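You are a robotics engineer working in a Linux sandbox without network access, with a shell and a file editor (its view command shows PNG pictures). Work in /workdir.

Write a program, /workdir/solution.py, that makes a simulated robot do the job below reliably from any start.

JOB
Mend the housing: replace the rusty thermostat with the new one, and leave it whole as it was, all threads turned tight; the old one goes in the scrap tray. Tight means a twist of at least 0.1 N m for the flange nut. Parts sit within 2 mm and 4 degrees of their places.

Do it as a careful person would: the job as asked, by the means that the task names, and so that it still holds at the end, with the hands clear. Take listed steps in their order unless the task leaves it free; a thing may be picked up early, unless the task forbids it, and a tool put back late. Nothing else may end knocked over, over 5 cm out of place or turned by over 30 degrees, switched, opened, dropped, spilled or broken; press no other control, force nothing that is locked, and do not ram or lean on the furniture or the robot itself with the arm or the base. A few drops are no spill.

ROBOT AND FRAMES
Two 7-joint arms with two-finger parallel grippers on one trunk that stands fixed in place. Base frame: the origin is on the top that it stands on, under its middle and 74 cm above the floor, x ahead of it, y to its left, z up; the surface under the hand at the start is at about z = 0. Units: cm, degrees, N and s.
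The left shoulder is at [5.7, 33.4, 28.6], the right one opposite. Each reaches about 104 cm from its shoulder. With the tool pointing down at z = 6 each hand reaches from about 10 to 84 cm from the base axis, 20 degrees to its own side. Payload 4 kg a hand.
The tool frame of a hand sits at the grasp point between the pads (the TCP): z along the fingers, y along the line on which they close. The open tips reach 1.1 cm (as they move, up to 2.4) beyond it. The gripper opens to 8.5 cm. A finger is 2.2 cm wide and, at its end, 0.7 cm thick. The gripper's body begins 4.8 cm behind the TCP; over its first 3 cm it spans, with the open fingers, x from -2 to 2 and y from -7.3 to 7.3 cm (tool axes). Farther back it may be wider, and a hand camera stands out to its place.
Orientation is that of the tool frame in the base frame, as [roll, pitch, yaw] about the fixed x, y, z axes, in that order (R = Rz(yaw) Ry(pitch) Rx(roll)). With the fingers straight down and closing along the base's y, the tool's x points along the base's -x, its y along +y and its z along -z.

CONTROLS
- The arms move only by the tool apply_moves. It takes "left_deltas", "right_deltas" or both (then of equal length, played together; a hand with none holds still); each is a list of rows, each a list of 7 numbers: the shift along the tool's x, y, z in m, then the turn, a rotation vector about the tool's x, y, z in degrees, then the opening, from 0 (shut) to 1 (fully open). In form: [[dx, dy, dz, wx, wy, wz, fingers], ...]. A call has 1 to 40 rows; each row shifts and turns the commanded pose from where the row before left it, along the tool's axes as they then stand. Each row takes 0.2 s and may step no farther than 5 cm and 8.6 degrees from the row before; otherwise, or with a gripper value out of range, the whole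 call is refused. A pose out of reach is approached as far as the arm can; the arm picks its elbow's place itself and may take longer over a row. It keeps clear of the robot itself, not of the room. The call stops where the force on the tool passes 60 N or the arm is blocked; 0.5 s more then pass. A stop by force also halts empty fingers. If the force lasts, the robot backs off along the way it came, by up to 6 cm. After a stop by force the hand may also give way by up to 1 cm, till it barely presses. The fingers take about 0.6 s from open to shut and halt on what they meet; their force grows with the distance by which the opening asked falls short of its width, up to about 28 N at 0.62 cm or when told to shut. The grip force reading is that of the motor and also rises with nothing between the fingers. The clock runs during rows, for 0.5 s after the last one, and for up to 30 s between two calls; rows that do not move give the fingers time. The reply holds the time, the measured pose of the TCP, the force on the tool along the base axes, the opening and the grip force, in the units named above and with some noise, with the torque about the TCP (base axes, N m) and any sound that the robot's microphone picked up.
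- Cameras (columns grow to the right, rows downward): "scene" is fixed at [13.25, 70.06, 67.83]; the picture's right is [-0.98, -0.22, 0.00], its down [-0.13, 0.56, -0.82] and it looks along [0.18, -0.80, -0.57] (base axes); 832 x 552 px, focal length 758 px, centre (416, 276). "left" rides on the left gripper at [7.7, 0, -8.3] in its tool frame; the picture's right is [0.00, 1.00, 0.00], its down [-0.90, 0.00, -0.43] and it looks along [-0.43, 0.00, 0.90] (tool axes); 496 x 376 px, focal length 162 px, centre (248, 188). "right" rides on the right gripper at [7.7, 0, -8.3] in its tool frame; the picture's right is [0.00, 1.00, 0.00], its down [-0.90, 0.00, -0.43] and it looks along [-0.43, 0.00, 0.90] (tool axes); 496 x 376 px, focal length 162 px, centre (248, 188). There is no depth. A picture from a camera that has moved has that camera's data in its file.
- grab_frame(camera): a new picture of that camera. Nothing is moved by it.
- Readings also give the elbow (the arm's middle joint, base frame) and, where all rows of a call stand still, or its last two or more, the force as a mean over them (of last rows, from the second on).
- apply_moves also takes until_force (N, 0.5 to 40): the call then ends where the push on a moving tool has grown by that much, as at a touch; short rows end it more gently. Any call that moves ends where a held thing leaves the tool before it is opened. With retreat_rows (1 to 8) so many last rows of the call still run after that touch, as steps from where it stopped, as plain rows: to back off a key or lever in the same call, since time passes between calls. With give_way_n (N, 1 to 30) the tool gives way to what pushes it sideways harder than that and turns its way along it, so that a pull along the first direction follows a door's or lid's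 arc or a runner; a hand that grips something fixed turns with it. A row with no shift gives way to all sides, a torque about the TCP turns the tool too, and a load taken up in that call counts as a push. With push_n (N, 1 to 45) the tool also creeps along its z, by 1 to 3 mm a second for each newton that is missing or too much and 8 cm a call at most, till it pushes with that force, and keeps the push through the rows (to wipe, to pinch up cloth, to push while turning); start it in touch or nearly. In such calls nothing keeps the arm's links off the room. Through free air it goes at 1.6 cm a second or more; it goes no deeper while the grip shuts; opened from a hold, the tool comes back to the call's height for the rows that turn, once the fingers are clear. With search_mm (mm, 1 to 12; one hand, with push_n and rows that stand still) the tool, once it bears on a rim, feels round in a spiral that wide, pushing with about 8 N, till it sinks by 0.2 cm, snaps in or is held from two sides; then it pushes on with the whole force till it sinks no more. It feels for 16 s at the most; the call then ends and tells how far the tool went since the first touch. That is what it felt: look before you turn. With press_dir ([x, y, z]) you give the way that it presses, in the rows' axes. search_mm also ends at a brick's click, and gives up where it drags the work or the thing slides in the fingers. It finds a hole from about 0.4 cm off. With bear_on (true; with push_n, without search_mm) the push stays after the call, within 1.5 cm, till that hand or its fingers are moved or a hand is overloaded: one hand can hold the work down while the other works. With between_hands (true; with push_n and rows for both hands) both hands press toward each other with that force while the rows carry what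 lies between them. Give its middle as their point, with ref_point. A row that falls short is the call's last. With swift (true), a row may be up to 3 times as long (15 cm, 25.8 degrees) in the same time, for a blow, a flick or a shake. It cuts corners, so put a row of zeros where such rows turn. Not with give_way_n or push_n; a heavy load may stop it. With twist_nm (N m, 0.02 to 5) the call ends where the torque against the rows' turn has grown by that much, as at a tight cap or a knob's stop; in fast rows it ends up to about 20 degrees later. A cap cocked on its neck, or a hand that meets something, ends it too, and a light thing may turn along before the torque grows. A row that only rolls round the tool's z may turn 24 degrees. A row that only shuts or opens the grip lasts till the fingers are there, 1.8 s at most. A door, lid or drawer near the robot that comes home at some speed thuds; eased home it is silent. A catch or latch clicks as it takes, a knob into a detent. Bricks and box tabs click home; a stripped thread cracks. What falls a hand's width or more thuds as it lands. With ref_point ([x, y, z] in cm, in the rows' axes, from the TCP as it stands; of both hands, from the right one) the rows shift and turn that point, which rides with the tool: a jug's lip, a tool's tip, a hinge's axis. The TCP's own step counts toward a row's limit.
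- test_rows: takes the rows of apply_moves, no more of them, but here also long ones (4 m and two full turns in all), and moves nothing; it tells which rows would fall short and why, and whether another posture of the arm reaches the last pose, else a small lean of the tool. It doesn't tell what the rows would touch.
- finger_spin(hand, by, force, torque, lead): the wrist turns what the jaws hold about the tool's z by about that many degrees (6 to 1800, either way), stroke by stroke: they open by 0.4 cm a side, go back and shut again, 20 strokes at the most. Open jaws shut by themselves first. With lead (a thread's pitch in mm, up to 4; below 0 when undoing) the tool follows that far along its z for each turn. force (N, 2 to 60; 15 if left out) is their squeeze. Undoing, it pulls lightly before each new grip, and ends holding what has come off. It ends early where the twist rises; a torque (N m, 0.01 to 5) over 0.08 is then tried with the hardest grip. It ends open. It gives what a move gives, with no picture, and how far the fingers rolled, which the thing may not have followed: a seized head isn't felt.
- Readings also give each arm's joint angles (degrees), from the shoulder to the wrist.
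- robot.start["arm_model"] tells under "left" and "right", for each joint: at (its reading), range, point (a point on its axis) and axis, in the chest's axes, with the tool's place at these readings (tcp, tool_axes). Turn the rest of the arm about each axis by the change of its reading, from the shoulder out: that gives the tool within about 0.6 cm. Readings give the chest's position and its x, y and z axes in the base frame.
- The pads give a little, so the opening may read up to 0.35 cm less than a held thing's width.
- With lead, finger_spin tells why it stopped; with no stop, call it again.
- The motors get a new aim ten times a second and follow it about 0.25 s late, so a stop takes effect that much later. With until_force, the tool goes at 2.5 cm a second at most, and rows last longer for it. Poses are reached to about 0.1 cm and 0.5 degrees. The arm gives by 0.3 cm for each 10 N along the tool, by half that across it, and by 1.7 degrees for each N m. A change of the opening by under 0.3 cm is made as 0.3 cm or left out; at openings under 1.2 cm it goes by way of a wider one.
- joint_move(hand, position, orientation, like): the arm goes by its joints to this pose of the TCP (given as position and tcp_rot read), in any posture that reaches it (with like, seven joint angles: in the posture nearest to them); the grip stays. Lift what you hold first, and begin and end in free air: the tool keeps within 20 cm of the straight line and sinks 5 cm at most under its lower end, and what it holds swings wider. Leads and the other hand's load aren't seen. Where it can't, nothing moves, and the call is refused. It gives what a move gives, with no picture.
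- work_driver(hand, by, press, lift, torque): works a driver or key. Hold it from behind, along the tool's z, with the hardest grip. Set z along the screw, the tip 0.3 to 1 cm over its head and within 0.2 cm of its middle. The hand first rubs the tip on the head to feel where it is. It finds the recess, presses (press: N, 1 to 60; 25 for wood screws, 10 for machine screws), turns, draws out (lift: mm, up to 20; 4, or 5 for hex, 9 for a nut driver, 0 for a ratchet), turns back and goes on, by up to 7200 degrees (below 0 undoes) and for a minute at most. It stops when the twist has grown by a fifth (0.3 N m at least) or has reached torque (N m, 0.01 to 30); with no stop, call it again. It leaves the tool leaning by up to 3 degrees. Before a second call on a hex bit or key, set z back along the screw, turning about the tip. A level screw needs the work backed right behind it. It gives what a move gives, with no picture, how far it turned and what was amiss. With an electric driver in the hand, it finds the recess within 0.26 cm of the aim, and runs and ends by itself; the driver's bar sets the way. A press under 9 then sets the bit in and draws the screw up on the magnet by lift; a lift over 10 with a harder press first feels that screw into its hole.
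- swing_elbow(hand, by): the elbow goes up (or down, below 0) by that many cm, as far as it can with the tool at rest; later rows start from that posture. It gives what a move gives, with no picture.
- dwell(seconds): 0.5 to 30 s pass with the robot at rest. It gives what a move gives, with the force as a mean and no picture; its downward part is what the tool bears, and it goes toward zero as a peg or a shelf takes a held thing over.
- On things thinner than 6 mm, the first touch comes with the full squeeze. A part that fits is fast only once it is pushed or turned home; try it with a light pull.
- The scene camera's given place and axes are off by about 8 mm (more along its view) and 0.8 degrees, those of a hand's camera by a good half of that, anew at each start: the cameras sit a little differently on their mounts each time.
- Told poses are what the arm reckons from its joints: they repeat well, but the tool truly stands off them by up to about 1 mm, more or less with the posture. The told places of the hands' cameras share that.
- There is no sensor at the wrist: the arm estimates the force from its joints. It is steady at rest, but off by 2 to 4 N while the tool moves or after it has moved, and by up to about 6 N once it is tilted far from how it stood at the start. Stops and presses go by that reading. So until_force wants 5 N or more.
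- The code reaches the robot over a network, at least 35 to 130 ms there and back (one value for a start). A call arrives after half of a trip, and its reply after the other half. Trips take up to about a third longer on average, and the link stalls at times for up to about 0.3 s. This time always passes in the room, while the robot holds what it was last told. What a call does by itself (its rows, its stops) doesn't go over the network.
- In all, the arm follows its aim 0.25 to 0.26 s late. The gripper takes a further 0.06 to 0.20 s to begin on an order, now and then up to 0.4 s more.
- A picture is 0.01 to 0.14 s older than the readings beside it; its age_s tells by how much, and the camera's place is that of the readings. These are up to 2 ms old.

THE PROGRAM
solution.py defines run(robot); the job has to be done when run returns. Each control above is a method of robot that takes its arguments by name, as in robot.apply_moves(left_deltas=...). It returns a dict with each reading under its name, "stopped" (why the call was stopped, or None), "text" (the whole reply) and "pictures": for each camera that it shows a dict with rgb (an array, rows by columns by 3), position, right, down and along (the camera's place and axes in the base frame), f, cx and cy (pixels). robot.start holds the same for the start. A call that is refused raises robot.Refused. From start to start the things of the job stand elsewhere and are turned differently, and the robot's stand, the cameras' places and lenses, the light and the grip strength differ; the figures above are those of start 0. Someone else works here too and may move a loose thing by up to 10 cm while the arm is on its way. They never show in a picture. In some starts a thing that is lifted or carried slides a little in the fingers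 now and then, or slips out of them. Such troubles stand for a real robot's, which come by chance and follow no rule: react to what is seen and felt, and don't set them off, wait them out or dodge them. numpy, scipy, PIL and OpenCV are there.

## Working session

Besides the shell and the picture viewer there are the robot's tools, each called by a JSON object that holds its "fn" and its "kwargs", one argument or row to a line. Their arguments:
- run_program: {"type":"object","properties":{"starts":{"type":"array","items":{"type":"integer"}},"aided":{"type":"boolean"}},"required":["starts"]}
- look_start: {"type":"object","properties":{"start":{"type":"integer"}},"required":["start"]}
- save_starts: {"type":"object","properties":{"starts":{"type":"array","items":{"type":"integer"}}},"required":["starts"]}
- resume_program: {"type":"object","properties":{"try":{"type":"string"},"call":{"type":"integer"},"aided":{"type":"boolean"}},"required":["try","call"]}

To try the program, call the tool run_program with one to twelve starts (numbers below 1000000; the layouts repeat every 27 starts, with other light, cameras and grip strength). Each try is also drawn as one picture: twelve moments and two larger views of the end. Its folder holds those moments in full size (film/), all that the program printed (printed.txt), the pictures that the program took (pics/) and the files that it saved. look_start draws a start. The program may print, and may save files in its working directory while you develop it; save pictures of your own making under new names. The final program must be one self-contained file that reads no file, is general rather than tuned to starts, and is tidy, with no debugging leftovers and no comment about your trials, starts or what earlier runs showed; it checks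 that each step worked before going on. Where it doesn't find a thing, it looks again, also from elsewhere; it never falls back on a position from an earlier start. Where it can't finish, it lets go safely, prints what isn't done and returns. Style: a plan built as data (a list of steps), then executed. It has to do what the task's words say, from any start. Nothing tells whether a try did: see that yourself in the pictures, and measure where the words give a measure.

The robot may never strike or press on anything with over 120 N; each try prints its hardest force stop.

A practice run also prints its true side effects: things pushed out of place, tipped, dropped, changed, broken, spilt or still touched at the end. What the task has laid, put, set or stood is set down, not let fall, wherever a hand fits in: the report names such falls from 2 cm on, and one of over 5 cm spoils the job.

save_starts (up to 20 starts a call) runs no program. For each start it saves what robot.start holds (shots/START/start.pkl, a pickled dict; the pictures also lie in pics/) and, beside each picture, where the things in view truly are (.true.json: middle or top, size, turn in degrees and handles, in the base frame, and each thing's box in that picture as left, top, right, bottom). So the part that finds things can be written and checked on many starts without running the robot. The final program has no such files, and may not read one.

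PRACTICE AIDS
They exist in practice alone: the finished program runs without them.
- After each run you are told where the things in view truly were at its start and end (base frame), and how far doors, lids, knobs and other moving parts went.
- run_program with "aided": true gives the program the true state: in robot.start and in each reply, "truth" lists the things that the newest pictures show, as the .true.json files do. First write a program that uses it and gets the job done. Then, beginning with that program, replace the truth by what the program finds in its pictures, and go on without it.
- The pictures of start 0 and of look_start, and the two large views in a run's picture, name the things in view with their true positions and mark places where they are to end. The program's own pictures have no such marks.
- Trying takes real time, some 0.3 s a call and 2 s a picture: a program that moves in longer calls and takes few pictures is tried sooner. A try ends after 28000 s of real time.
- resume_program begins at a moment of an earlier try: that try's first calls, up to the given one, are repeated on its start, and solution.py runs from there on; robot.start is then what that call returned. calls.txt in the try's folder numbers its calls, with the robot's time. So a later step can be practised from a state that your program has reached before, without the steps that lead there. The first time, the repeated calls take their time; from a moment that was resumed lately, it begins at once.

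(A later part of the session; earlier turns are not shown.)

```bash
cd /workdir; for s in 27 28 29; do echo == $s; grep -v '   \. \|   pic' runs/020_start$s/log.txt | sed 's/np.float64//g; s/  */ /g' | cut -c1-210; done
```

```text
== 27
 18.7 #6 HOUSING score 0.95 
 18.7 #6 LEAFLET leaflet est [65.27 3.18 0. ] -8 tilt 0 score 0.46 
 48.3 #27 CALIBRATED r mount [ 0.05 0.02 -0.07 -0.08 0.01 -0.44] at [36.01 5.94] yaw -0.01 err [ 0.01 -0.06] 
 79.5 #48 CALIBRATED l mount [ 0.39 -0.15 0.21 -0.06 -0.22 0.47] at [35.98 5.97] yaw -0.29 err [-0.02 -0.03] 
 85.6 #53 TRAY tray est [ 20.5 -12.49 0. ] 75 tilt 0 ERR [0.5 0.51 0. ] 0.5 true tilt 0 score 0.71 
 92.8 #57 BLOB new thermostat est [22.63 13.5 1.98] -0 tilt 0 ERR [ 0.83 -0.2 1.98] 22.0 true tilt 0 score 0.68 
 114.6 #70 EXAMINED new thermostat est [21.8 13.62 -0.18] 154 tilt 0 ERR [ 0. -0.08 -0.18] -4.4 true tilt 0 score 0.92 {'views': 4}
 114.6 #70 UPRIGHT new thermostat est [21.81 13.59 -0.18] 158 tilt 0 ERR [ 0.01 -0.11 -0.18] -0.4 true tilt 0 score 0.79 {'fitted': np.False_}
 114.6 #70 CHOSE first nut est [36.01 10.74 9.9 ] -0 tilt 0 ERR [ 0.01 -0.06 0. ] -0.0 true tilt 0 {'starts': 12, 'cost': (4.364408531204826), 'grip': (1.28, (180.0), (0.0))}
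 201.1 #76 SPUN r first nut est [36.01 10.74 9.9 ] -0 tilt 0 ERR [ 0.01 -0.06 -0.3 ] -19.0 true tilt 0 inhand [-0.08 0.03 2.62] w 2.12 
 269.2 #77 SPUN r first nut est [36.01 10.74 9.9 ] -0 tilt 0 ERR [ 0.01 -0.06 -0.6 ] -9.0 true tilt 0 inhand [-0.05 0.04 2.57] w 2.12 
 319.9 #78 SPUN r first nut est [36.01 10.74 9.9 ] -0 tilt 0 ERR [ 0.01 -0.06 -1.2 ] -9.0 true tilt 0 inhand [-0.07 0.07 2.66] w 1.28 
 328.7 #81 HOLD r first nut est [31.98 22.95 1.6 ] -90 tilt 0 ERR [ 0.08 -0.05 0.2 ] -0.6 true tilt 0 inhand [-0.09 -0. 2.6 ] w 1.28 score 0.44 
 333.0 #84 LOWERED r first nut est [32.01 22.94 0. ] -90 tilt 0 ERR [ 0.11 -0.06 0. ] 0.0 true tilt 0 inhand [-0.1 0.01 2.62] w 1.28 
 335.3 #87 LET GO r first nut est [31.79 23.07 0. ] -92 tilt 0 ERR [-0.11 0.07 0. ] -2.0 true tilt 0 inhand [-0.11 0.02 7.61] w 2.64 score 0.76 
 335.3 #87 CHOSE first nut est [31.79 23.07 0. ] -92 tilt 0 ERR [-0.11 0.07 0. ] -2.0 true tilt 0 {'starts': 12, 'cost': (0.36062049023844533), 'grip': (1.28, (180.0), (0.0))}
 335.3 #87 CHOSE second nut est [36.01 1.14 9.9 ] -0 tilt 0 ERR [ 0.01 -0.06 0. ] -0.0 true tilt 0 {'starts': 12, 'cost': (4.308918233612644), 'grip': (1.28, (180.0), (0.0))}
 419.8 #94 SPUN r second nut est [36.01 1.14 9.9 ] -0 tilt 0 ERR [ 0.01 -0.06 -0.3 ] -20.0 true tilt 0 inhand [0.01 0.02 2.85] w 2.12 
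 488.5 #95 SPUN r second nut est [36.01 1.14 9.9 ] -0 tilt 0 ERR [ 0.01 -0.06 -0.6 ] -20.0 true tilt 0 inhand [-0.07 0.02 2.77] w 2.12 
 540.0 #96 SPUN r second nut est [36.01 1.14 9.9 ] -0 tilt 0 ERR [ 0.01 -0.06 -1.2 ] -20.0 true tilt 1 inhand [-0.17 0.02 2.83] w 1.28 
 549.5 #98 SLIDE second nut [-0.13 -0.01 2.87] 1 -> [-0.83 0.64 3.88] 0 at [47.4 1.2 0. ] w 0.0
 549.5 #98 TROUBLE the second nut slipped out [('new thermostat', [21.8, 13.7, 2.3], 0), ('water outlet', [34.8, 6.0, 11.5], 0), ('flange nut', [31.9, 23.0, 0.6], 0), ('flange nut', [47.4, 1.2, 0.6], 0)]
 555.9 #103 BLOB second nut est [47.48 1.36 0.47] -0 tilt 0 ERR [0.08 0.16 0.47] 21.0 true tilt 0 score 0.62 
 574.5 #117 EXAMINED second nut est [47.37 1.17 0.01] -56 tilt 0 ERR [-0.03 -0.03 0.01] 25.0 true tilt 0 score 0.74 {'views': 4}
 574.5 #117 UPRIGHT second nut est [47.37 1.22 0.01] -80 tilt 0 ERR [-0.03 0.02 0.01] 1.0 true tilt 0 score 0.64 {'fitted': np.False_}
 574.5 #117 CHOSE second nut est [47.37 1.22 0.01] -80 tilt 0 ERR [-0.03 0.02 0.01] 1.0 true tilt 0 {'starts': 10, 'cost': (0.6358758450536053), 'grip': (1.28, (180.0), (0.0))}
 574.5 #117 CHOSE outlet est [36.01 5.94 7.5 ] -0 tilt 0 ERR [ 0.01 -0.06 0. ] -0.0 true tilt 0 {'starts': 4, 'cost': (4.243307693211035), 'grip': (3.0, (180.0), (0.0))}
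 583.2 #122 CLOSED r outlet est [36.01 5.94 7.5 ] -0 tilt 0 ERR [ 0.01 -0.06 0. ] -0.0 true tilt 0 inhand [-0.05 -0.04 6.75] w 2.99 
 587.0 #125 HOLD r outlet est [23.01 2.86 1.07] -0 tilt 0 ERR [ 0.01 -0.04 -0.03] -0.0 true tilt 0 inhand [-0.05 -0.04 6.76] w 2.99 score 0.95 
 591.1 #128 LOWERED r outlet est [23.04 2.94 0. ] -0 tilt 0 ERR [ 0.04 -0.06 0. ] 0.0 true tilt 0 inhand [-0.13 -0.04 6.75] w 2.99 
 593.6 #131 LET GO r outlet est [23.11 2.97 0. ] 0 tilt 0 ERR [ 0.01 -0.03 0. ] 0.1 true tilt 0 inhand [-0.03 0. 11.82] w 5.13 score 0.97 
 593.6 #131 CHOSE outlet est [23.11 2.97 0. ] 0 tilt 0 ERR [ 0.01 -0.03 0. ] 0.1 true tilt 0 {'starts': 4, 'cost': (0.4201938214052153), 'grip': (3.0, (180.0), (0.0))}
 593.6 #131 CHOSE rusty thermostat est [36.01 5.94 4.7 ] 90 tilt 0 ERR [ 0.01 -0.06 0. ] -0.0 true tilt 0 {'starts': 4, 'cost': (9.283652076586916), 'grip': (1.2, (180.0), (0.0))}
 615.6 #141 CLOSED l rusty thermostat est [36.01 5.94 4.7 ] 90 tilt 0 ERR [ 0.01 -0.06 0. ] -0.0 true tilt 0 inhand [0.06 0.04 5.58] w 1.19 
 621.1 #144 HOLD l rusty thermostat est [ 20.48 -12.51 1.15] 61 tilt 0 ERR [ 0.08 0.09 -0.45] -0.5 true tilt 0 inhand [0.11 0.02 5.58] w 1.19 score 0.56 
 626.4 #148 LOWERED l rusty thermostat est [ 20.5 -12.49 0.4 ] 60 tilt 0 ERR [0.1 0.01 0. ] -0.5 true tilt 0 inhand [0.05 0.07 5.62] w 1.19 
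 628.9 #151 LET GO l rusty thermostat est [ 20.29 -12.61 0.4 ] 64 tilt 0 ERR [-0.11 -0.11 0. ] 3.5 true tilt 0 inhand [ 0.05 0.09 10.65] w 2.99 score 0.89 
 628.9 #151 CHOSE new thermostat est [21.81 13.59 -0.18] 158 tilt 0 ERR [ 0.01 -0.11 -0.18] -0.4 true tilt 0 {'starts': 4, 'cost': (4.046780350698127), 'grip': (1.2, (179.99999914622634), (0.0))}
 628.9 #151 CHOSE new thermostat est [21.81 13.59 -0.18] 158 tilt 0 ERR [ 0.01 -0.11 -0.18] -0.4 true tilt 0 {'starts': 4, 'cost': (8.215785370306005), 'grip': (1.2, (179.99999914622634), (0.0))}
 644.2 #157 HOVER r new thermostat est [21.93 13.58 -0.18] 158 tilt 0 ERR [ 0.13 -0.12 -0.18] -0.4 true tilt 0 inhand [ 0.04 0.13 10.39] w 2.99 score 0.85 
 649.0 #160 CLOSED r new thermostat est [21.93 13.58 -0.18] 158 tilt 0 ERR [ 0.13 -0.12 -0.18] -0.4 true tilt 0 inhand [0.19 0.06 5.43] w 1.19 
 652.5 #163 HOLD r new thermostat est [35.95 5.87 8.73] 90 tilt 0 ERR [ 0.05 -0.13 -0.17] -0.1 true tilt 0 inhand [ 0.13 -0.05 5.42] w 1.19 score 0.46 
 659.8 #167 LOWERED r new thermostat est [36.01 5.94 4.7 ] 90 tilt 0 ERR [ 0.01 -0.16 0. ] -0.0 true tilt 0 inhand [0.2 0. 5.42] w 1.19 
 668.2 #173 CHECKED new thermostat est [36.02 5.96 4.69] 94 tilt 0 ERR [ 0.02 -0.14 -0.01] 4.0 true tilt 0 score 0.57 {'off': ((0.02603690626938112), (4.0)), 'by': array([ 0.01, 0.02, -0.01])}
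 668.2 #173 CHOSE outlet est [23.11 2.97 0. ] 0 tilt 0 ERR [ 0.01 -0.03 0. ] 0.1 true tilt 0 {'starts': 4, 'cost': (0.4201938214052153), 'grip': (3.0, (180.0), (0.0))}
 668.2 #173 CHOSE outlet est [23.11 2.97 0. ] 0 tilt 0 ERR [ 0.01 -0.03 0. ] 0.1 true tilt 0 {'starts': 4, 'cost': (4.222065852782186), 'grip': (3.0, (180.0), (0.0))}
 671.7 #175 HOVER r outlet est [23.09 2.95 0. ] 0 tilt 0 ERR [-0.01 -0.05 0. ] 0.1 true tilt 0 inhand [-0.02 -0.03 11.93] w 5.13 score 0.96 
 676.7 #178 CLOSED r outlet est [23.09 2.95 0. ] 0 tilt 0 ERR [-0.01 -0.05 0. ] 0.1 true tilt 0 inhand [ 0.05 -0.07 6.6 ] w 2.99 
 680.0 #181 HOLD r outlet est [36.04 5.92 11.76] -0 tilt 0 ERR [-0.06 -0.08 -0.14] -0.2 true tilt 0 inhand [ 0.02 -0.07 6.62] w 2.99 score 0.92 
 688.6 #186 LOWERED r outlet est [36.01 5.94 7.5 ] -0 tilt 0 ERR [ 0.01 -0.06 0. ] -0.0 true tilt 0 inhand [ 0. -0.09 6.63] w 2.99 
 695.4 #192 CHECKED outlet est [35.83 6.08 7.61] 4 tilt 0 ERR [-0.17 0.08 0.11] 3.7 true tilt 0 score 0.61 {'off': ((0.24951072538133043), (3.7250671011065184)), 'by': array([-0.18, 0.14, 0.11])}
 695.4 #192 CHOSE first nut est [31.79 23.07 0. ] -92 tilt 0 ERR [-0.11 0.07 0. ] -2.0 true tilt 0 {'starts': 12, 'cost': (0.36062049023844533), 'grip': (1.28, (180.0), (0.0))}
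 695.4 #192 CHOSE first nut est [31.79 23.07 0. ] -92 tilt 0 ERR [-0.11 0.07 0. ] -2.0 true tilt 0 {'starts': 12, 'cost': (4.565917079007523), 'grip': (1.28, (180.0), (0.0))}
 702.4 #196 HOVER r first nut est [31.9 23.05 0. ] -82 tilt 0 ERR [-0. 0.05 0. ] 8.0 true tilt 0 inhand [-0.08 0.03 7.77] w 2.61 score 0.75 
 707.3 #199 CLOSED r first nut est [31.9 23.05 0. ] -82 tilt 0 ERR [-0. 0.05 0. ] -1.0 true tilt 1 inhand [-0.08 -0.02 2.73] w 1.33 
 711.8 #202 HOLD r first nut est [35.92 10.79 12.02] -90 tilt 0 ERR [0.02 0.09 0.12] -1.2 true tilt 1 inhand [-0.09 -0.02 2.72] w 1.33 score 0.75 
 715.8 #205 LOWERED r first nut est [36.01 10.74 10.7 ] -90 tilt 0 ERR [ 0.01 -0.06 0. ] -1.0 true tilt 0 inhand [-0.03 -0.02 2.68] w 1.33 
 720.9 #207 PULLED r first nut est [36.07 10.74 10.77] 174 tilt 0 ERR [ 0.07 -0.06 0.17] 0.0 true tilt 0 inhand [-0.08 -0.05 2.77] w 1.28 {'rise': (0.0)}
 783.7 #210 SPUN r first nut est [36.01 10.74 9.9 ] -0 tilt 0 ERR [ 0.01 -0.06 -0.4 ] 26.0 true tilt 0 inhand [0.04 0.03 2.75] w 2.12 {'rolled': 860.0}
 853.5 #211 SPUN r first nut est [36.01 10.74 9.9 ] -0 tilt 0 ERR [ 0.01 -0.06 -0.1 ] 27.0 true tilt 0 inhand [0.03 0.04 2.72] w 2.12 {'rolled': 900.0}
 891.3 #212 SPUN r first nut est [36.01 10.74 9.9 ] -0 tilt 0 ERR [ 0.01 -0.06 0. ] -14.0 true tilt 0 inhand [-0.04 0.02 2.76] w 2.12 {'rolled': 296.0}
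 902.2 #213 SPUN r first nut est [36.01 10.74 9.9 ] -0 tilt 0 ERR [ 0.01 -0.06 0. ] -11.0 true tilt 0 inhand [-0.07 0.02 2.75] w 2.12 {'rolled': 2.0}
 924.1 #220 CHECKED first nut est [35.99 10.78 10.03] 14 tilt 0 ERR [-0.01 -0.02 0.13] 6.0 true tilt 0 score 0.30 {'off': ((0.14119242171591329), (14.000000000000004)), 'by': array([-0.02, 0.04, 0.13])}
 924.1 #220 CHOSE second nut est [47.37 1.22 0.01] -80 tilt 0 ERR [-0.03 0.02 0.01] 1.0 true tilt 0 {'starts': 10, 'cost': (0.6358758450536053), 'grip': (1.28, (180.0), (0.0))}
 924.1 #220 CHOSE second nut est [47.37 1.22 0.01] -80 tilt 0 ERR [-0.03 0.02 0.01] 1.0 true tilt 0 {'starts': 10, 'cost': (4.127015918467234), 'grip': (1.28, (180.0), (0.0))}
 929.1 #223 HOVER r second nut est [47.37 1.19 0.01] -80 tilt 0 ERR [-0.03 -0.01 0.01] 1.0 true tilt 0 inhand [ 0.13 -0.03 7.8 ] w 2.55 score 0.73 
 934.0 #226 CLOSED r second nut est [47.37 1.19 0.01] -80 tilt 0 ERR [-0.03 -0.01 0.01] -0.0 true tilt 0 inhand [ 0.09 -0.03 2.73] w 1.28 
 937.4 #229 HOLD r second nut est [35.98 1.06 11.94] -60 tilt 0 ERR [-0.02 -0.14 -0.16] -0.3 true tilt 0 inhand [ 0.13 -0.06 2.72] w 1.28 score 0.74 
 943.4 #233 LOWERED r second nut est [36.01 1.14 10.7 ] -60 tilt 0 ERR [ 0.01 -0.06 0. ] -0.0 true tilt 0 inhand [ 0.02 -0.06 2.71] w 1.28 
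 948.4 #235 PULLED r second nut est [36.05 1.13 10.49] -156 tilt 0 ERR [ 0.05 -0.07 -0.11] 0.1 true tilt 0 inhand [-0.08 -0.03 2.77] w 1.28 {'rise': (0.0)}
 1012.0 #238 SPUN r second nut est [36.01 1.14 9.9 ] -0 tilt 0 ERR [ 0.01 -0.06 -0.4 ] -14.0 true tilt 0 inhand [-0.02 0. 2.8 ] w 2.12 {'rolled': 850.0}
 1082.7 #239 SPUN r second nut est [36.01 1.14 9.9 ] -0 tilt 0 ERR [ 0.01 -0.06 -0.1 ] -14.0 true tilt 0 inhand [0.06 0.03 2.91] w 2.12 {'rolled': 900.0}
 1120.6 #240 SPUN r second nut est [36.01 1.14 9.9 ] -0 tilt 0 ERR [ 0.01 -0.06 0. ] -0.0 true tilt 0 inhand [-0.01 0.02 2.89] w 2.12 {'rolled': 296.0}
 1131.9 #241 SPUN r second nut est [36.01 1.14 9.9 ] -0 tilt 0 ERR [ 0.01 -0.06 0. ] 4.0 true tilt 0 inhand [-0.02 0.02 2.89] w 2.12 {'rolled': 2.0}
 1147.2 #248 CHECKED second nut est [36. 1.2 10.03] -0 tilt 0 ERR [-0. -0. 0.13] 6.0 true tilt 0 score 0.36 {'off': ((0.14648745144030528), (0.0)), 'by': array([-0.02, 0.05, 0.13])}
== 28
 17.9 #6 HOUSING score 0.88 
 17.9 #6 LEAFLET leaflet est [51.09 6.44 0. ] -6 tilt 0 ERR [-0.01 -0.06 0. ] -0.7 true tilt 0 score 0.55 
 45.5 #27 CALIBRATED r mount [-0.24 -0.35 -0.6 0.66 0.33 0.12] at [31.01 10.97] yaw 0.00 err [ 0.01 -0.03] 
 76.2 #49 CALIBRATED l mount [-0.01 -0.33 0.35 -0.66 0.33 -0.01] at [30.97 10.89] yaw -0.16 err [-0.03 -0.11] 
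 82.4 #54 TRAY tray est [16.78 -5.81 0. ] 119 tilt 0 ERR [0.28 0.39 0. ] 0.7 true tilt 0 score 0.73 
 89.7 #58 BLOB new thermostat est [23.47 21.97 1.98] -0 tilt 0 ERR [ 0.57 -0.53 1.98] 62.0 true tilt 0 score 0.69 
 107.1 #67 TROUBLE the right hand has no free way [('new thermostat', [22.9, 22.5, 2.3], 0), ('water outlet', [29.8, 11.0, 11.5], 0), ('flange nut', [31.0, 15.8, 10.5], 0), ('flange nut', [31.0, 6.2, 10.5], 0)]
 113.0 #71 EXAMINED new thermostat est [22.94 22.45 -0.22] -66 tilt 0 ERR [ 0.04 -0.05 -0.22] -4.0 true tilt 0 score 0.74 {'views': 4}
 113.0 #71 UPRIGHT new thermostat est [22.9 22.44 -0.22] -60 tilt 0 ERR [-0. -0.06 -0.22] 2.0 true tilt 0 score 0.69 {'fitted': np.False_}
 113.0 #71 CHOSE first nut est [31.01 15.77 9.9 ] 0 tilt 0 ERR [ 0.01 -0.03 0. ] 0.0 true tilt 0 {'starts': 12, 'cost': (4.512690950536483), 'grip': (1.28, (180.0), (0.0))}
 197.5 #77 SPUN r first nut est [31.01 15.77 9.9 ] 0 tilt 0 ERR [ 0.01 -0.03 -0.3 ] -20.0 true tilt 0 inhand [0.1 0.02 2.69] w 2.12 
 265.5 #78 SPUN r first nut est [31.01 15.77 9.9 ] 0 tilt 0 ERR [ 0.01 -0.03 -0.6 ] -20.0 true tilt 0 inhand [-0.05 0.01 2.7 ] w 2.12 
 315.9 #79 SPUN r first nut est [31.01 15.77 9.9 ] 0 tilt 0 ERR [ 0.01 -0.03 -1.3 ] -20.0 true tilt 0 inhand [0.01 0.05 2.73] w 1.28 
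 328.3 #83 HOLD r first nut est [18. 10.01 1.41] -90 tilt 0 ERR [0. 0.01 0.21] -0.0 true tilt 1 inhand [0. 0.01 2.77] w 1.28 score 0.47 
 332.4 #86 LOWERED r first nut est [18.01 9.97 0. ] -90 tilt 0 ERR [ 0.01 -0.03 0. ] 0.0 true tilt 0 inhand [ 0.04 -0.02 2.77] w 1.28 
 334.7 #89 LET GO r first nut est [17.96 10.05 0. ] -94 tilt 0 ERR [-0.04 0.05 0. ] -4.0 true tilt 0 inhand [-0.02 -0.04 7.8 ] w 2.64 score 0.79 
 334.7 #89 CHOSE first nut est [17.96 10.05 0. ] -94 tilt 0 ERR [-0.04 0.05 0. ] -4.0 true tilt 0 {'starts': 10, 'cost': (0.48862646740810833), 'grip': (1.28, (180.0), (0.0))}
 334.7 #89 CHOSE second nut est [31.01 6.17 9.9 ] 0 tilt 0 ERR [ 0.01 -0.03 0. ] 0.0 true tilt 0 {'starts': 12, 'cost': (4.455070689731064), 'grip': (1.28, (180.0), (0.0))}
 418.7 #96 SPUN r second nut est [31.01 6.17 9.9 ] 0 tilt 0 ERR [ 0.01 -0.03 -0.3 ] -29.0 true tilt 0 inhand [0.01 0.01 2.76] w 2.12 
 485.8 #97 SPUN r second nut est [31.01 6.17 9.9 ] 0 tilt 0 ERR [ 0.01 -0.03 -0.6 ] -29.0 true tilt 0 inhand [-0.02 0.01 2.67] w 2.12 
 535.3 #98 MOVED flange nut [(18.0, 10.0, 0.6, 0), (31.0, 6.2, 11.0, 0)] -> [(18.0, 10.0, 0.6, 0), (31.0, 6.2, 11.8, 0)]
 535.3 #98 SPUN r second nut est [31.01 6.17 9.9 ] 0 tilt 0 ERR [ 0.01 -0.03 -1.3 ] -28.0 true tilt 0 inhand [-0.05 0.06 2.7 ] w 1.28 
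 546.1 #102 HOLD r second nut est [35.05 -5.04 1.17] -120 tilt 0 ERR [ 0.05 0.06 -0.03] -0.0 true tilt 1 inhand [0.03 0.08 2.7 ] w 1.28 score 0.61 
 549.8 #105 LOWERED r second nut est [35.01 -5.03 0. ] -120 tilt 0 ERR [ 0.01 -0.03 0. ] 0.0 true tilt 1 inhand [-0.02 0.03 2.71] w 1.28 
 552.2 #108 LET GO r second nut est [35.05 -5.04 0. ] -110 tilt 0 ERR [ 0.05 -0.04 0. ] 10.0 true tilt 0 inhand [-0.02 0.06 7.74] w 2.64 score 0.79 
 552.2 #108 CHOSE second nut est [35.05 -5.04 0. ] -110 tilt 0 ERR [ 0.05 -0.04 0. ] 10.0 true tilt 0 {'starts': 10, 'cost': (2.1829238094966095), 'grip': (1.28, (180.0), (0.0))}
 552.2 #108 CHOSE outlet est [31.01 10.97 7.5 ] 0 tilt 0 ERR [ 0.01 -0.03 0. ] 0.0 true tilt 0 {'starts': 4, 'cost': (8.965885282086866), 'grip': (3.0, (180.0), (0.0))}
 562.0 #114 CLOSED r outlet est [31.01 10.97 7.5 ] 0 tilt 0 ERR [0.01 0.07 0. ] 0.0 true tilt 0 inhand [-0.03 0.05 6.66] w 2.99 
 566.6 #117 HOLD r outlet est [35.93 30.49 1.26] -30 tilt 0 ERR [-0.01 -0.01 -0.04] -0.1 true tilt 0 inhand [-0.07 0.08 6.73] w 2.99 score 0.92 
< truncated lines 108-156 >
...'by': array([-0.07, -0.08, -1.78])}
 950.6 #248 CHOSE second nut est [35.05 -5.04 0. ] -110 tilt 0 ERR [ 0.05 -0.04 0. ] 10.0 true tilt 0 {'starts': 10, 'cost': (2.1829238094966095), 'grip': (1.28, (180.0), (0.0))}
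 950.6 #248 CHOSE second nut est [35.05 -5.04 0. ] -110 tilt 0 ERR [ 0.05 -0.04 0. ] 10.0 true tilt 0 {'starts': 10, 'cost': (4.471094320331555), 'grip': (1.28, (180.0), (0.0))}
 956.5 #252 HOVER r second nut est [35.1 -4.9 0. ] -112 tilt 0 ERR [0.1 0.1 0. ] 8.0 true tilt 0 inhand [ 0.06 -0.07 7.76] w 2.55 score 0.50 
 961.6 #255 CLOSED r second nut est [35.1 -4.9 0. ] -112 tilt 0 ERR [0.1 0.2 0. ] -1.0 true tilt 0 inhand [-0.26 0.01 2.83] w 1.33 
 965.2 #258 HOLD r second nut est [31. 6.12 12.1 ] -90 tilt 0 ERR [0. 0.22 0.2 ] -0.9 true tilt 0 inhand [-0.22 -0. 2.79] w 1.33 score 0.56 
 969.1 #261 LOWERED r second nut est [31.01 6.17 10.7 ] -90 tilt 0 ERR [ 0.01 0.27 -0.1 ] -1.0 true tilt 0 inhand [-0.26 -0.03 2.82] w 1.33 
 974.4 #263 PULLED r second nut est [31.11 6.2 10.87] 174 tilt 0 ERR [0.11 0. 0.27] -0.1 true tilt 0 inhand [-0.11 0.02 2.86] w 1.28 {'rise': (0.0)}
 1038.4 #266 SPUN r second nut est [31.01 6.17 9.9 ] 0 tilt 0 ERR [ 0.01 -0.03 -0.4 ] -24.0 true tilt 0 inhand [-0.06 -0.04 2.67] w 2.12 {'rolled': 870.0}
 1109.6 #267 SPUN r second nut est [31.01 6.17 9.9 ] 0 tilt 0 ERR [ 0.01 -0.03 -0.1 ] -24.0 true tilt 0 inhand [-0.06 -0.02 2.7 ] w 2.12 {'rolled': 900.0}
 1146.9 #268 SPUN r second nut est [31.01 6.17 9.9 ] 0 tilt 0 ERR [ 0.01 -0.03 0. ] -19.0 true tilt 0 inhand [0.02 0.01 2.68] w 2.12 {'rolled': 296.0}
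 1157.8 #269 SPUN r second nut est [31.01 6.17 9.9 ] 0 tilt 0 ERR [ 0.01 -0.03 0. ] -15.0 true tilt 0 inhand [ 0.05 -0. 2.68] w 2.12 {'rolled': 2.0}
 1179.2 #276 CHECKED second nut est [30.97 6.4 8.34] 14 tilt 0 ERR [-0.03 0.2 -1.56] -1.0 true tilt 0 score 0.32 {'off': ((1.5743700514334618), (14.000000000000004)), 'by': array([-0.03, 0.23, -1.56])}
== 29
 19.2 #6 HOUSING score 0.89 
 19.2 #6 LEAFLET leaflet est [52.41 11.08 0. ] 18 tilt 0 ERR [0.41 0.08 0. ] -0.6 true tilt 0 score 0.60 
 45.0 #26 CALIBRATED r mount [ 0.3 -0.31 0.05 -0.29 -0.31 0.02] at [26.05 1.05] yaw 0.03 err [0.05 0.05] 
 74.5 #46 CALIBRATED l mount [-0.04 0.42 0.99 0.21 0.83 -0.41] at [26.05 1.08] yaw 0.12 err [0.05 0.08] 
 81.5 #51 TRAY tray est [ 22.86 -26.89 0. ] 69 tilt 0 ERR [0.46 0.41 0. ] -0.0 true tilt 0 score 0.75 
 88.9 #55 BLOB new thermostat est [15.01 19.43 1.98] -0 tilt 0 ERR [0.71 1.03 1.98] 9.0 true tilt 0 score 0.54 
 105.0 #62 TROUBLE the right hand has no free way [('new thermostat', [14.3, 18.4, 2.3], 0), ('water outlet', [24.8, 1.0, 11.5], 0), ('flange nut', [26.0, 5.8, 10.5], 0), ('flange nut', [26.0, -3.8, 10.5], 0)]
 113.0 #68 EXAMINED new thermostat est [14.28 18.48 -0.11] -90 tilt 0 ERR [-0.02 0.08 -0.11] -80.5 true tilt 0 score 0.90 {'views': 4}
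 113.0 #68 UPRIGHT new thermostat est [14.27 18.45 -0.11] -8 tilt 0 ERR [-0.03 0.05 -0.11] 1.5 true tilt 0 score 0.77 {'fitted': np.False_}
 113.0 #68 CHOSE first nut est [26.05 5.85 9.9 ] 0 tilt 0 ERR [0.05 0.05 0. ] 0.0 true tilt 0 {'starts': 12, 'cost': (4.262516380816158), 'grip': (1.28, (180.0), (0.0))}
 196.1 #74 SPUN r first nut est [26.05 5.85 9.9 ] 0 tilt 0 ERR [ 0.05 0.05 -0.3 ] 20.0 true tilt 0 inhand [0. 0.03 2.76] w 2.13 
 263.1 #75 SPUN r first nut est [26.05 5.85 9.9 ] 0 tilt 0 ERR [ 0.05 0.05 -0.6 ] 20.0 true tilt 0 inhand [0.09 0.01 2.78] w 2.13 
 312.6 #76 SPUN r first nut est [26.05 5.85 9.9 ] 0 tilt 0 ERR [ 0.05 0.05 -1.2 ] 20.0 true tilt 1 inhand [ 0.08 -0.02 2.85] w 1.27 
 322.3 #79 HOLD r first nut est [21.89 17.07 1.24] -90 tilt 0 ERR [-0.11 0.07 0.14] 0.4 true tilt 1 inhand [0.14 0.01 2.92] w 1.27 score 0.47 
 326.6 #82 LOWERED r first nut est [22.05 17.05 0. ] -90 tilt 0 ERR [-0.05 0.05 0. ] 0.0 true tilt 1 inhand [0.04 0.02 2.86] w 1.27 
 329.8 #85 LET GO r first nut est [22.04 17.02 0. ] -96 tilt 0 ERR [-0.06 0.02 0. ] -6.0 true tilt 0 inhand [0.06 0.06 7.81] w 2.6 score 0.74 
 329.8 #85 CHOSE first nut est [22.04 17.02 0. ] -96 tilt 0 ERR [-0.06 0.02 0. ] -6.0 true tilt 0 {'starts': 12, 'cost': (1.0512683534965577), 'grip': (1.28, (180.0), (0.0))}
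 329.8 #85 CHOSE second nut est [26.05 -3.75 9.9 ] 0 tilt 0 ERR [0.05 0.05 0. ] 0.0 true tilt 0 {'starts': 12, 'cost': (4.620410708399544), 'grip': (1.28, (180.0), (0.0))}
 414.6 #92 SPUN r second nut est [26.05 -3.75 9.9 ] 0 tilt 0 ERR [ 0.05 0.05 -0.3 ] 21.0 true tilt 0 inhand [-0.02 0.03 2.84] w 2.13 
 481.4 #93 SPUN r second nut est [26.05 -3.75 9.9 ] 0 tilt 0 ERR [ 0.05 0.05 -0.6 ] 20.0 true tilt 0 inhand [0.07 0.03 2.84] w 2.13 
 531.5 #94 SPUN r second nut est [26.05 -3.75 9.9 ] 0 tilt 0 ERR [ 0.05 0.05 -1.3 ] 21.0 true tilt 1 inhand [0. 0.01 2.85] w 1.27 
 542.7 #98 HOLD r second nut est [39.02 0.15 1.09] -120 tilt 0 ERR [0.02 0.05 0.09] 0.4 true tilt 1 inhand [0.03 0.04 2.97] w 1.27 score 0.67 
 547.3 #101 LOWERED r second nut est [39.05 0.05 0. ] -120 tilt 0 ERR [ 0.05 -0.05 0. ] 0.0 true tilt 1 inhand [-0.01 0.04 2.93] w 1.27 
 549.8 #104 LET GO r second nut est [39.12 0.05 0. ] -122 tilt 0 ERR [ 0.02 -0.05 0. ] -2.0 true tilt 0 inhand [ 0.02 -0.11 7.99] w 2.6 score 0.74 
 549.8 #104 CHOSE second nut est [39.12 0.05 0. ] -122 tilt 0 ERR [ 0.02 -0.05 0. ] -2.0 true tilt 0 {'starts': 10, 'cost': (0.18807770124937057), 'grip': (1.28, (180.0), (0.0))}
 549.8 #104 CHOSE outlet est [26.05 1.05 7.5 ] 0 tilt 0 ERR [0.05 0.05 0. ] 0.0 true tilt 0 {'starts': 4, 'cost': (5.888634407138382), 'grip': (3.0, (180.0), (0.0))}
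 558.9 #110 CLOSED r outlet est [26.05 1.05 7.5 ] 0 tilt 0 ERR [0.05 0.05 0. ] 0.0 true tilt 0 inhand [-0.01 0.01 6.69] w 2.99 
 563.6 #113 HOLD r outlet est [ 41.88 -13.41 1.01] -30 tilt 0 ERR [-0.06 0.09 -0.19] 0.1 true tilt 0 inhand [0.02 0.02 6.71] w 2.99 score 0.89 
 568.0 #116 LOWERED r outlet est [ 41.94 -13.46 0. ] -30 tilt 0 ERR [0. 0.14 0. ] 0.0 true tilt 0 inhand [-0.04 0.06 6.72] w 2.99 
 570.5 #119 LET GO r outlet est [ 42.06 -13.57 0. ] -30 tilt 0 ERR [0.02 0.03 0. ] 0.3 true tilt 0 inhand [ 0.07 0.03 11.74] w 5.12 score 0.97 
 570.5 #119 CHOSE outlet est [ 42.06 -13.57 0. ] -30 tilt 0 ERR [0.02 0.03 0. ] 0.3 true tilt 0 {'starts': 4, 'cost': (0.2704511049496891), 'grip': (3.0, (180.0), (0.0))}
 570.5 #119 CHOSE rusty thermostat est [26.05 1.05 4.7 ] 90 tilt 0 {'starts': 4, 'cost': (10.505223381749364), 'grip': (1.2, (180.0), (0.0))}
 591.1 #129 CLOSED l rusty thermostat est [26.05 1.05 4.7 ] 90 tilt 0 ERR [-0.05 0.05 0. ] 0.0 true tilt 0 inhand [-0.04 0.01 5.64] w 1.2 
 596.7 #132 HOLD l rusty thermostat est [ 22.91 -26.89 1.58] 69 tilt 0 ERR [ 0.01 0.01 -0.02] 0.1 true tilt 0 inhand [0.01 0. 5.59] w 1.2 score 0.64 
 601.1 #135 LOWERED l rusty thermostat est [ 22.86 -26.89 0.4 ] 69 tilt 0 ERR [-0.04 0.01 0. ] -0.0 true tilt 0 inhand [-0.09 -0.01 5.65] w 1.2 
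 603.5 #138 LET GO l rusty thermostat est [ 23. -26.83 0.4 ] 65 tilt 0 ERR [0.1 0.07 0. ] -4.0 true tilt 0 inhand [-0.09 -0.05 10.68] w 2.99 score 0.83 
 603.5 #138 CHOSE new thermostat est [14.27 18.45 -0.11] -8 tilt 0 ERR [-0.03 0.05 -0.11] 1.5 true tilt 0 {'starts': 4, 'cost': (3.7289948267990094), 'grip': (1.2, (180.0), (0.0))}
 603.5 #138 CHOSE new thermostat est [14.27 18.45 -0.11] -8 tilt 0 ERR [-0.03 0.05 -0.11] 1.5 true tilt 0 {'starts': 4, 'cost': (9.783959392334705), 'grip': (1.2, (180.0), (0.0))}
 623.9 #145 HOVER r new thermostat est [14.31 18.5 -0.11] -4 tilt 0 ERR [ 0.01 0.1 -0.11] 5.5 true tilt 0 inhand [-0.12 -0.02 10.61] w 2.99 score 0.84 
 629.1 #148 CLOSED r new thermostat est [14.31 18.5 -0.11] -4 tilt 0 ERR [ 0.11 0.1 -0.11] -0.5 true tilt 0 inhand [ 0.02 -0.06 5.52] w 1.2 
 634.1 #152 HOLD r new thermostat est [26.03 1.01 8.91] -90 tilt 0 ERR [0.03 0.01 0.11] 0.2 true tilt 0 inhand [-0.01 -0.03 5.52] w 1.2 score 0.54 
 641.0 #156 LOWERED r new thermostat est [26.05 1.05 4.7 ] -90 tilt 0 ERR [ 0.05 -0.05 0. ] 0.0 true tilt 0 inhand [-0.02 -0.01 5.45] w 1.2 
 649.2 #162 CHECKED new thermostat est [26.05 1.07 4.67] -84 tilt 0 ERR [ 0.05 -0.03 -0.03] 6.0 true tilt 0 score 0.57 {'off': ((0.035485561460718365), (6.000000000000001)), 'by': array([ 0.01, 0.01, -0.03])}
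 649.2 #162 CHOSE outlet est [ 42.06 -13.57 0. ] -30 tilt 0 ERR [0.02 0.03 0. ] 0.3 true tilt 0 {'starts': 4, 'cost': (0.2704511049496891), 'grip': (3.0, (180.0), (0.0))}
 649.2 #162 CHOSE outlet est [ 42.06 -13.57 0. ] -30 tilt 0 ERR [0.02 0.03 0. ] 0.3 true tilt 0 {'starts': 4, 'cost': (5.931231747971424), 'grip': (3.0, (180.0), (0.0))}
 653.8 #164 HOVER r outlet est [ 42.06 -13.6 0. ] -30 tilt 0 ERR [0.02 0. 0. ] 0.3 true tilt 0 inhand [ 0.05 0.03 11.98] w 5.12 score 0.97 
 659.0 #167 CLOSED r outlet est [ 42.06 -13.6 0. ] -30 tilt 0 ERR [0.02 0. 0. ] 0.3 true tilt 0 inhand [-0.09 0.04 6.66] w 2.99 
 662.2 #169 SLIDE outlet [-0.16 0.07 6.71] 0 -> [ 5.38 2.6 13.67] 0 at [38.45 -7.75 0. ] w 0.0
 662.2 #169 TROUBLE the outlet slipped out [('new thermostat', [26.0, 1.1, 7.0], 0), ('water outlet', [37.3, -7.4, 4.0], 0), ('flange nut', [22.1, 17.0, 0.6], 0), ('flange nut', [39.1, 0.1, 0.6], 0), ('rusty th
 667.8 #174 BLOB outlet est [37.28 -8.4 3.48] -0 tilt 0 ERR [-1.17 -0.65 3.48] 17.0 true tilt 0 score 0.54 
 680.3 #183 EXAMINED outlet est [38.52 -7.69 -0.06] -17 tilt 0 ERR [ 0.07 0.06 -0.06] -0.1 true tilt 0 score 0.99 {'views': 4}
 680.3 #183 UPRIGHT outlet est [38.49 -7.68 -0.06] -17 tilt 0 ERR [ 0.04 0.07 -0.06] 0.2 true tilt 0 score 0.89 {'fitted': np.False_}
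 680.3 #183 CHOSE outlet est [38.49 -7.68 -0.06] -17 tilt 0 ERR [ 0.04 0.07 -0.06] 0.2 true tilt 0 {'starts': 4, 'cost': (1.9650228383625026), 'grip': (3.0, (179.99999914622634), (0.0))}
 695.6 #189 CLOSED r outlet est [38.49 -7.68 -0.06] -17 tilt 0 ERR [ 0.04 0.07 -0.06] 0.2 true tilt 0 inhand [-0.04 0.06 6.6 ] w 2.99 
 698.2 #192 HOLD r outlet est [ 41.83 -13.37 1.1 ] -30 tilt 0 ERR [-0.01 0.13 -0.1 ] -0.3 true tilt 0 inhand [-0.09 0.08 6.65] w 2.99 score 0.91 
 703.0 #195 LOWERED r outlet est [ 41.94 -13.46 0. ] -30 tilt 0 ERR [-0.1 0.14 0. ] 0.0 true tilt 0 inhand [-0.07 0.05 6.61] w 2.99 
 705.7 #198 LET GO r outlet est [ 42.14 -13.6 0. ] -29 tilt 0 ERR [0.1 0. 0. ] 0.9 true tilt 0 inhand [-0.02 0.03 11.61] w 5.12 score 0.97 
 705.7 #198 CHOSE outlet est [ 42.14 -13.6 0. ] -29 tilt 0 ERR [0.1 0. 0. ] 0.9 true tilt 0 {'starts': 4, 'cost': (0.3017626831486042), 'grip': (3.0, (180.0), (0.0))}
 705.7 #198 CHOSE outlet est [ 42.14 -13.6 0. ] -29 tilt 0 ERR [0.1 0. 0. ] 0.9 true tilt 0 {'starts': 4, 'cost': (5.960711195683929), 'grip': (3.0, (180.0), (0.0))}
 707.1 #200 HOVER r outlet est [ 42.15 -13.58 0. ] -29 tilt 0 ERR [0.12 0.02 0. ] 0.9 true tilt 0 inhand [-0.02 0.01 11.68] w 5.12 score 0.96 
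 712.1 #203 CLOSED r outlet est [ 42.15 -13.58 0. ] -29 tilt 0 ERR [0.12 0.02 0. ] 0.9 true tilt 0 inhand [-0.1 0.05 6.66] w 2.99 
 716.3 #206 HOLD r outlet est [25.97 1.24 11.96] -0 tilt 0 ERR [-0.03 0.16 -0.04] 0.8 true tilt 0 inhand [-0.05 0.09 6.67] w 2.99 score 0.89 
 725.4 #211 LOWERED r outlet est [26.05 1.05 7.5 ] 0 tilt 0 ERR [-0.05 0.05 0. ] 0.0 true tilt 0 inhand [-0.01 0.03 6.67] w 2.99 
 732.0 #217 CHECKED outlet est [25.79 1.16 7.54] 3 tilt 0 ERR [-0.31 0.16 0.04] 3.4 true tilt 0 score 0.59 {'off': ((0.285843986300556), (3.3776775534831383)), 'by': array([-0.26, 0.11, 0.04])}
 732.0 #217 CHOSE first nut est [22.04 17.02 0. ] -96 tilt 0 ERR [-0.06 0.02 0. ] -6.0 true tilt 0 {'starts': 12, 'cost': (0.6618274535936509), 'grip': (1.28, (180.0), (0.0))}
 732.0 #217 CHOSE first nut est [22.04 17.02 0. ] -96 tilt 0 ERR [-0.06 0.02 0. ] -6.0 true tilt 0 {'starts': 12, 'cost': (4.379690297233938), 'grip': (1.28, (180.0), (0.0))}
 738.9 #221 HOVER r first nut est [22.16 17.11 0. ] -90 tilt 0 ERR [0.06 0.11 0. ] 0.0 true tilt 0 inhand [0.11 0.01 7.76] w 2.55 score 0.72 
 744.6 #224 CLOSED r first nut est [22.16 17.11 0. ] -90 tilt 0 ERR [-0.04 0.11 0. ] 0.0 true tilt 0 inhand [-0.17 0.03 2.75] w 1.27 
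 748.3 #227 HOLD r first nut est [26.13 5.84 12.1 ] -90 tilt 0 ERR [0.03 0.24 0.2 ] -0.1 true tilt 0 inhand [-0.24 -0.03 2.77] w 1.27 score 0.73 
 751.6 #230 LOWERED r first nut est [26.05 5.85 10.7 ] -90 tilt 0 ERR [ 0.05 0.15 -0.2 ] 0.0 true tilt 1 inhand [-0.2 -0.04 2.7 ] w 1.27 
 756.8 #232 PULLED r first nut est [26.09 5.84 10.77] 174 tilt 0 ERR [0.09 0.04 0.17] 0.4 true tilt 0 inhand [-0.09 0.05 2.74] w 1.27 {'rise': (0.0)}
 818.6 #235 SPUN r first nut est [26.05 5.85 9.9 ] 0 tilt 0 ERR [ 0.05 0.05 -0.4 ] 17.0 true tilt 0 inhand [ 0. -0.02 2.72] w 2.13 {'rolled': 850.0}
 888.4 #236 SPUN r first nut est [26.05 5.85 9.9 ] 0 tilt 0 ERR [ 0.05 0.05 -0.1 ] 17.0 true tilt 0 inhand [ 0.09 -0.02 2.73] w 2.13 {'rolled': 900.0}
 925.8 #237 SPUN r first nut est [26.05 5.85 9.9 ] 0 tilt 0 ERR [0.05 0.05 0. ] -12.0 true tilt 0 inhand [0.01 0.03 2.71] w 2.03 {'rolled': 322.0}
 936.7 #238 SPUN r first nut est [26.05 5.85 9.9 ] 0 tilt 0 ERR [0.05 0.05 0. ] -8.0 true tilt 0 inhand [0.03 0.03 2.71] w 2.03 {'rolled': 2.0}
 957.7 #246 CHECKED first nut est [25.99 5.84 9.91] 2 tilt 0 ERR [-0.01 0.04 0.01] -3.0 true tilt 0 score 0.42 {'off': ((0.060775145997780375), (1.9999999999999996)), 'by': array([-0.06, -0.01, 0.01])}
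 957.7 #246 CHOSE second nut est [39.12 0.05 0. ] -122 tilt 0 ERR [ 0.02 -0.05 0. ] -2.0 true tilt 0 {'starts': 10, 'cost': (0.18807770124937057), 'grip': (1.28, (180.0), (0.0))}
 957.7 #246 CHOSE second nut est [39.12 0.05 0. ] -122 tilt 0 ERR [ 0.02 -0.05 0. ] -2.0 true tilt 0 {'starts': 10, 'cost': (4.701265064539754), 'grip': (1.28, (180.0), (0.0))}
 963.3 #249 HOVER r second nut est [39.04 0.14 0. ] -122 tilt 0 ERR [-0.06 0.04 0. ] -2.0 true tilt 0 inhand [-0.01 0.03 7.83] w 2.6 score 0.71 
 968.5 #252 CLOSED r second nut est [39.04 0.14 0. ] -122 tilt 0 ERR [ 0.14 -0.06 0. ] 0.0 true tilt 0 inhand [-0.04 -0.05 2.77] w 1.27 
 973.0 #255 HOLD r second nut est [26.07 -3.83 12.24] -120 tilt 0 ERR [-0.03 -0.03 -0.06] 0.2 true tilt 0 inhand [0.04 0.01 2.69] w 1.27 score 0.65 
 977.3 #258 LOWERED r second nut est [26.05 -3.75 10.7 ] -120 tilt 0 ERR [0.05 0.05 0. ] 0.0 true tilt 0 inhand [-0.09 -0.01 2.71] w 1.27 
 982.5 #260 PULLED r second nut est [26.06 -3.81 10.63] 144 tilt 0 ERR [ 0.06 -0.01 0.03] -0.1 true tilt 0 inhand [-0.06 0.02 2.78] w 1.27 {'rise': (0.0)}
 1046.2 #263 SPUN r second nut est [26.05 -3.75 9.9 ] 0 tilt 0 ERR [ 0.05 0.05 -0.4 ] -24.0 true tilt 0 inhand [ 0. -0.04 2.71] w 2.13 {'rolled': 840.0}
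 1117.4 #264 SPUN r second nut est [26.05 -3.75 9.9 ] 0 tilt 0 ERR [ 0.05 0.05 -0.1 ] -23.0 true tilt 0 inhand [-0. -0.02 2.7 ] w 2.13 {'rolled': 900.0}
 1155.6 #265 SPUN r second nut est [26.05 -3.75 9.9 ] 0 tilt 0 ERR [0.05 0.05 0. ] -2.0 true tilt 0 inhand [0.03 0.04 2.7 ] w 2.13 {'rolled': 296.0}
 1166.8 #266 SPUN r second nut est [26.05 -3.75 9.9 ] 0 tilt 0 ERR [0.05 0.05 0. ] 2.0 true tilt 0 inhand [0.03 0.04 2.69] w 2.13 {'rolled': 2.0}
 1186.5 #273 CHECKED second nut est [26.05 -3.72 10.01] -8 tilt 0 ERR [0.05 0.08 0.11] 2.0 true tilt 0 score 0.40 {'off': ((0.10922601407752149), (7.999999999999998)), 'by': array([-0. , 0.02, 0.11])}
```

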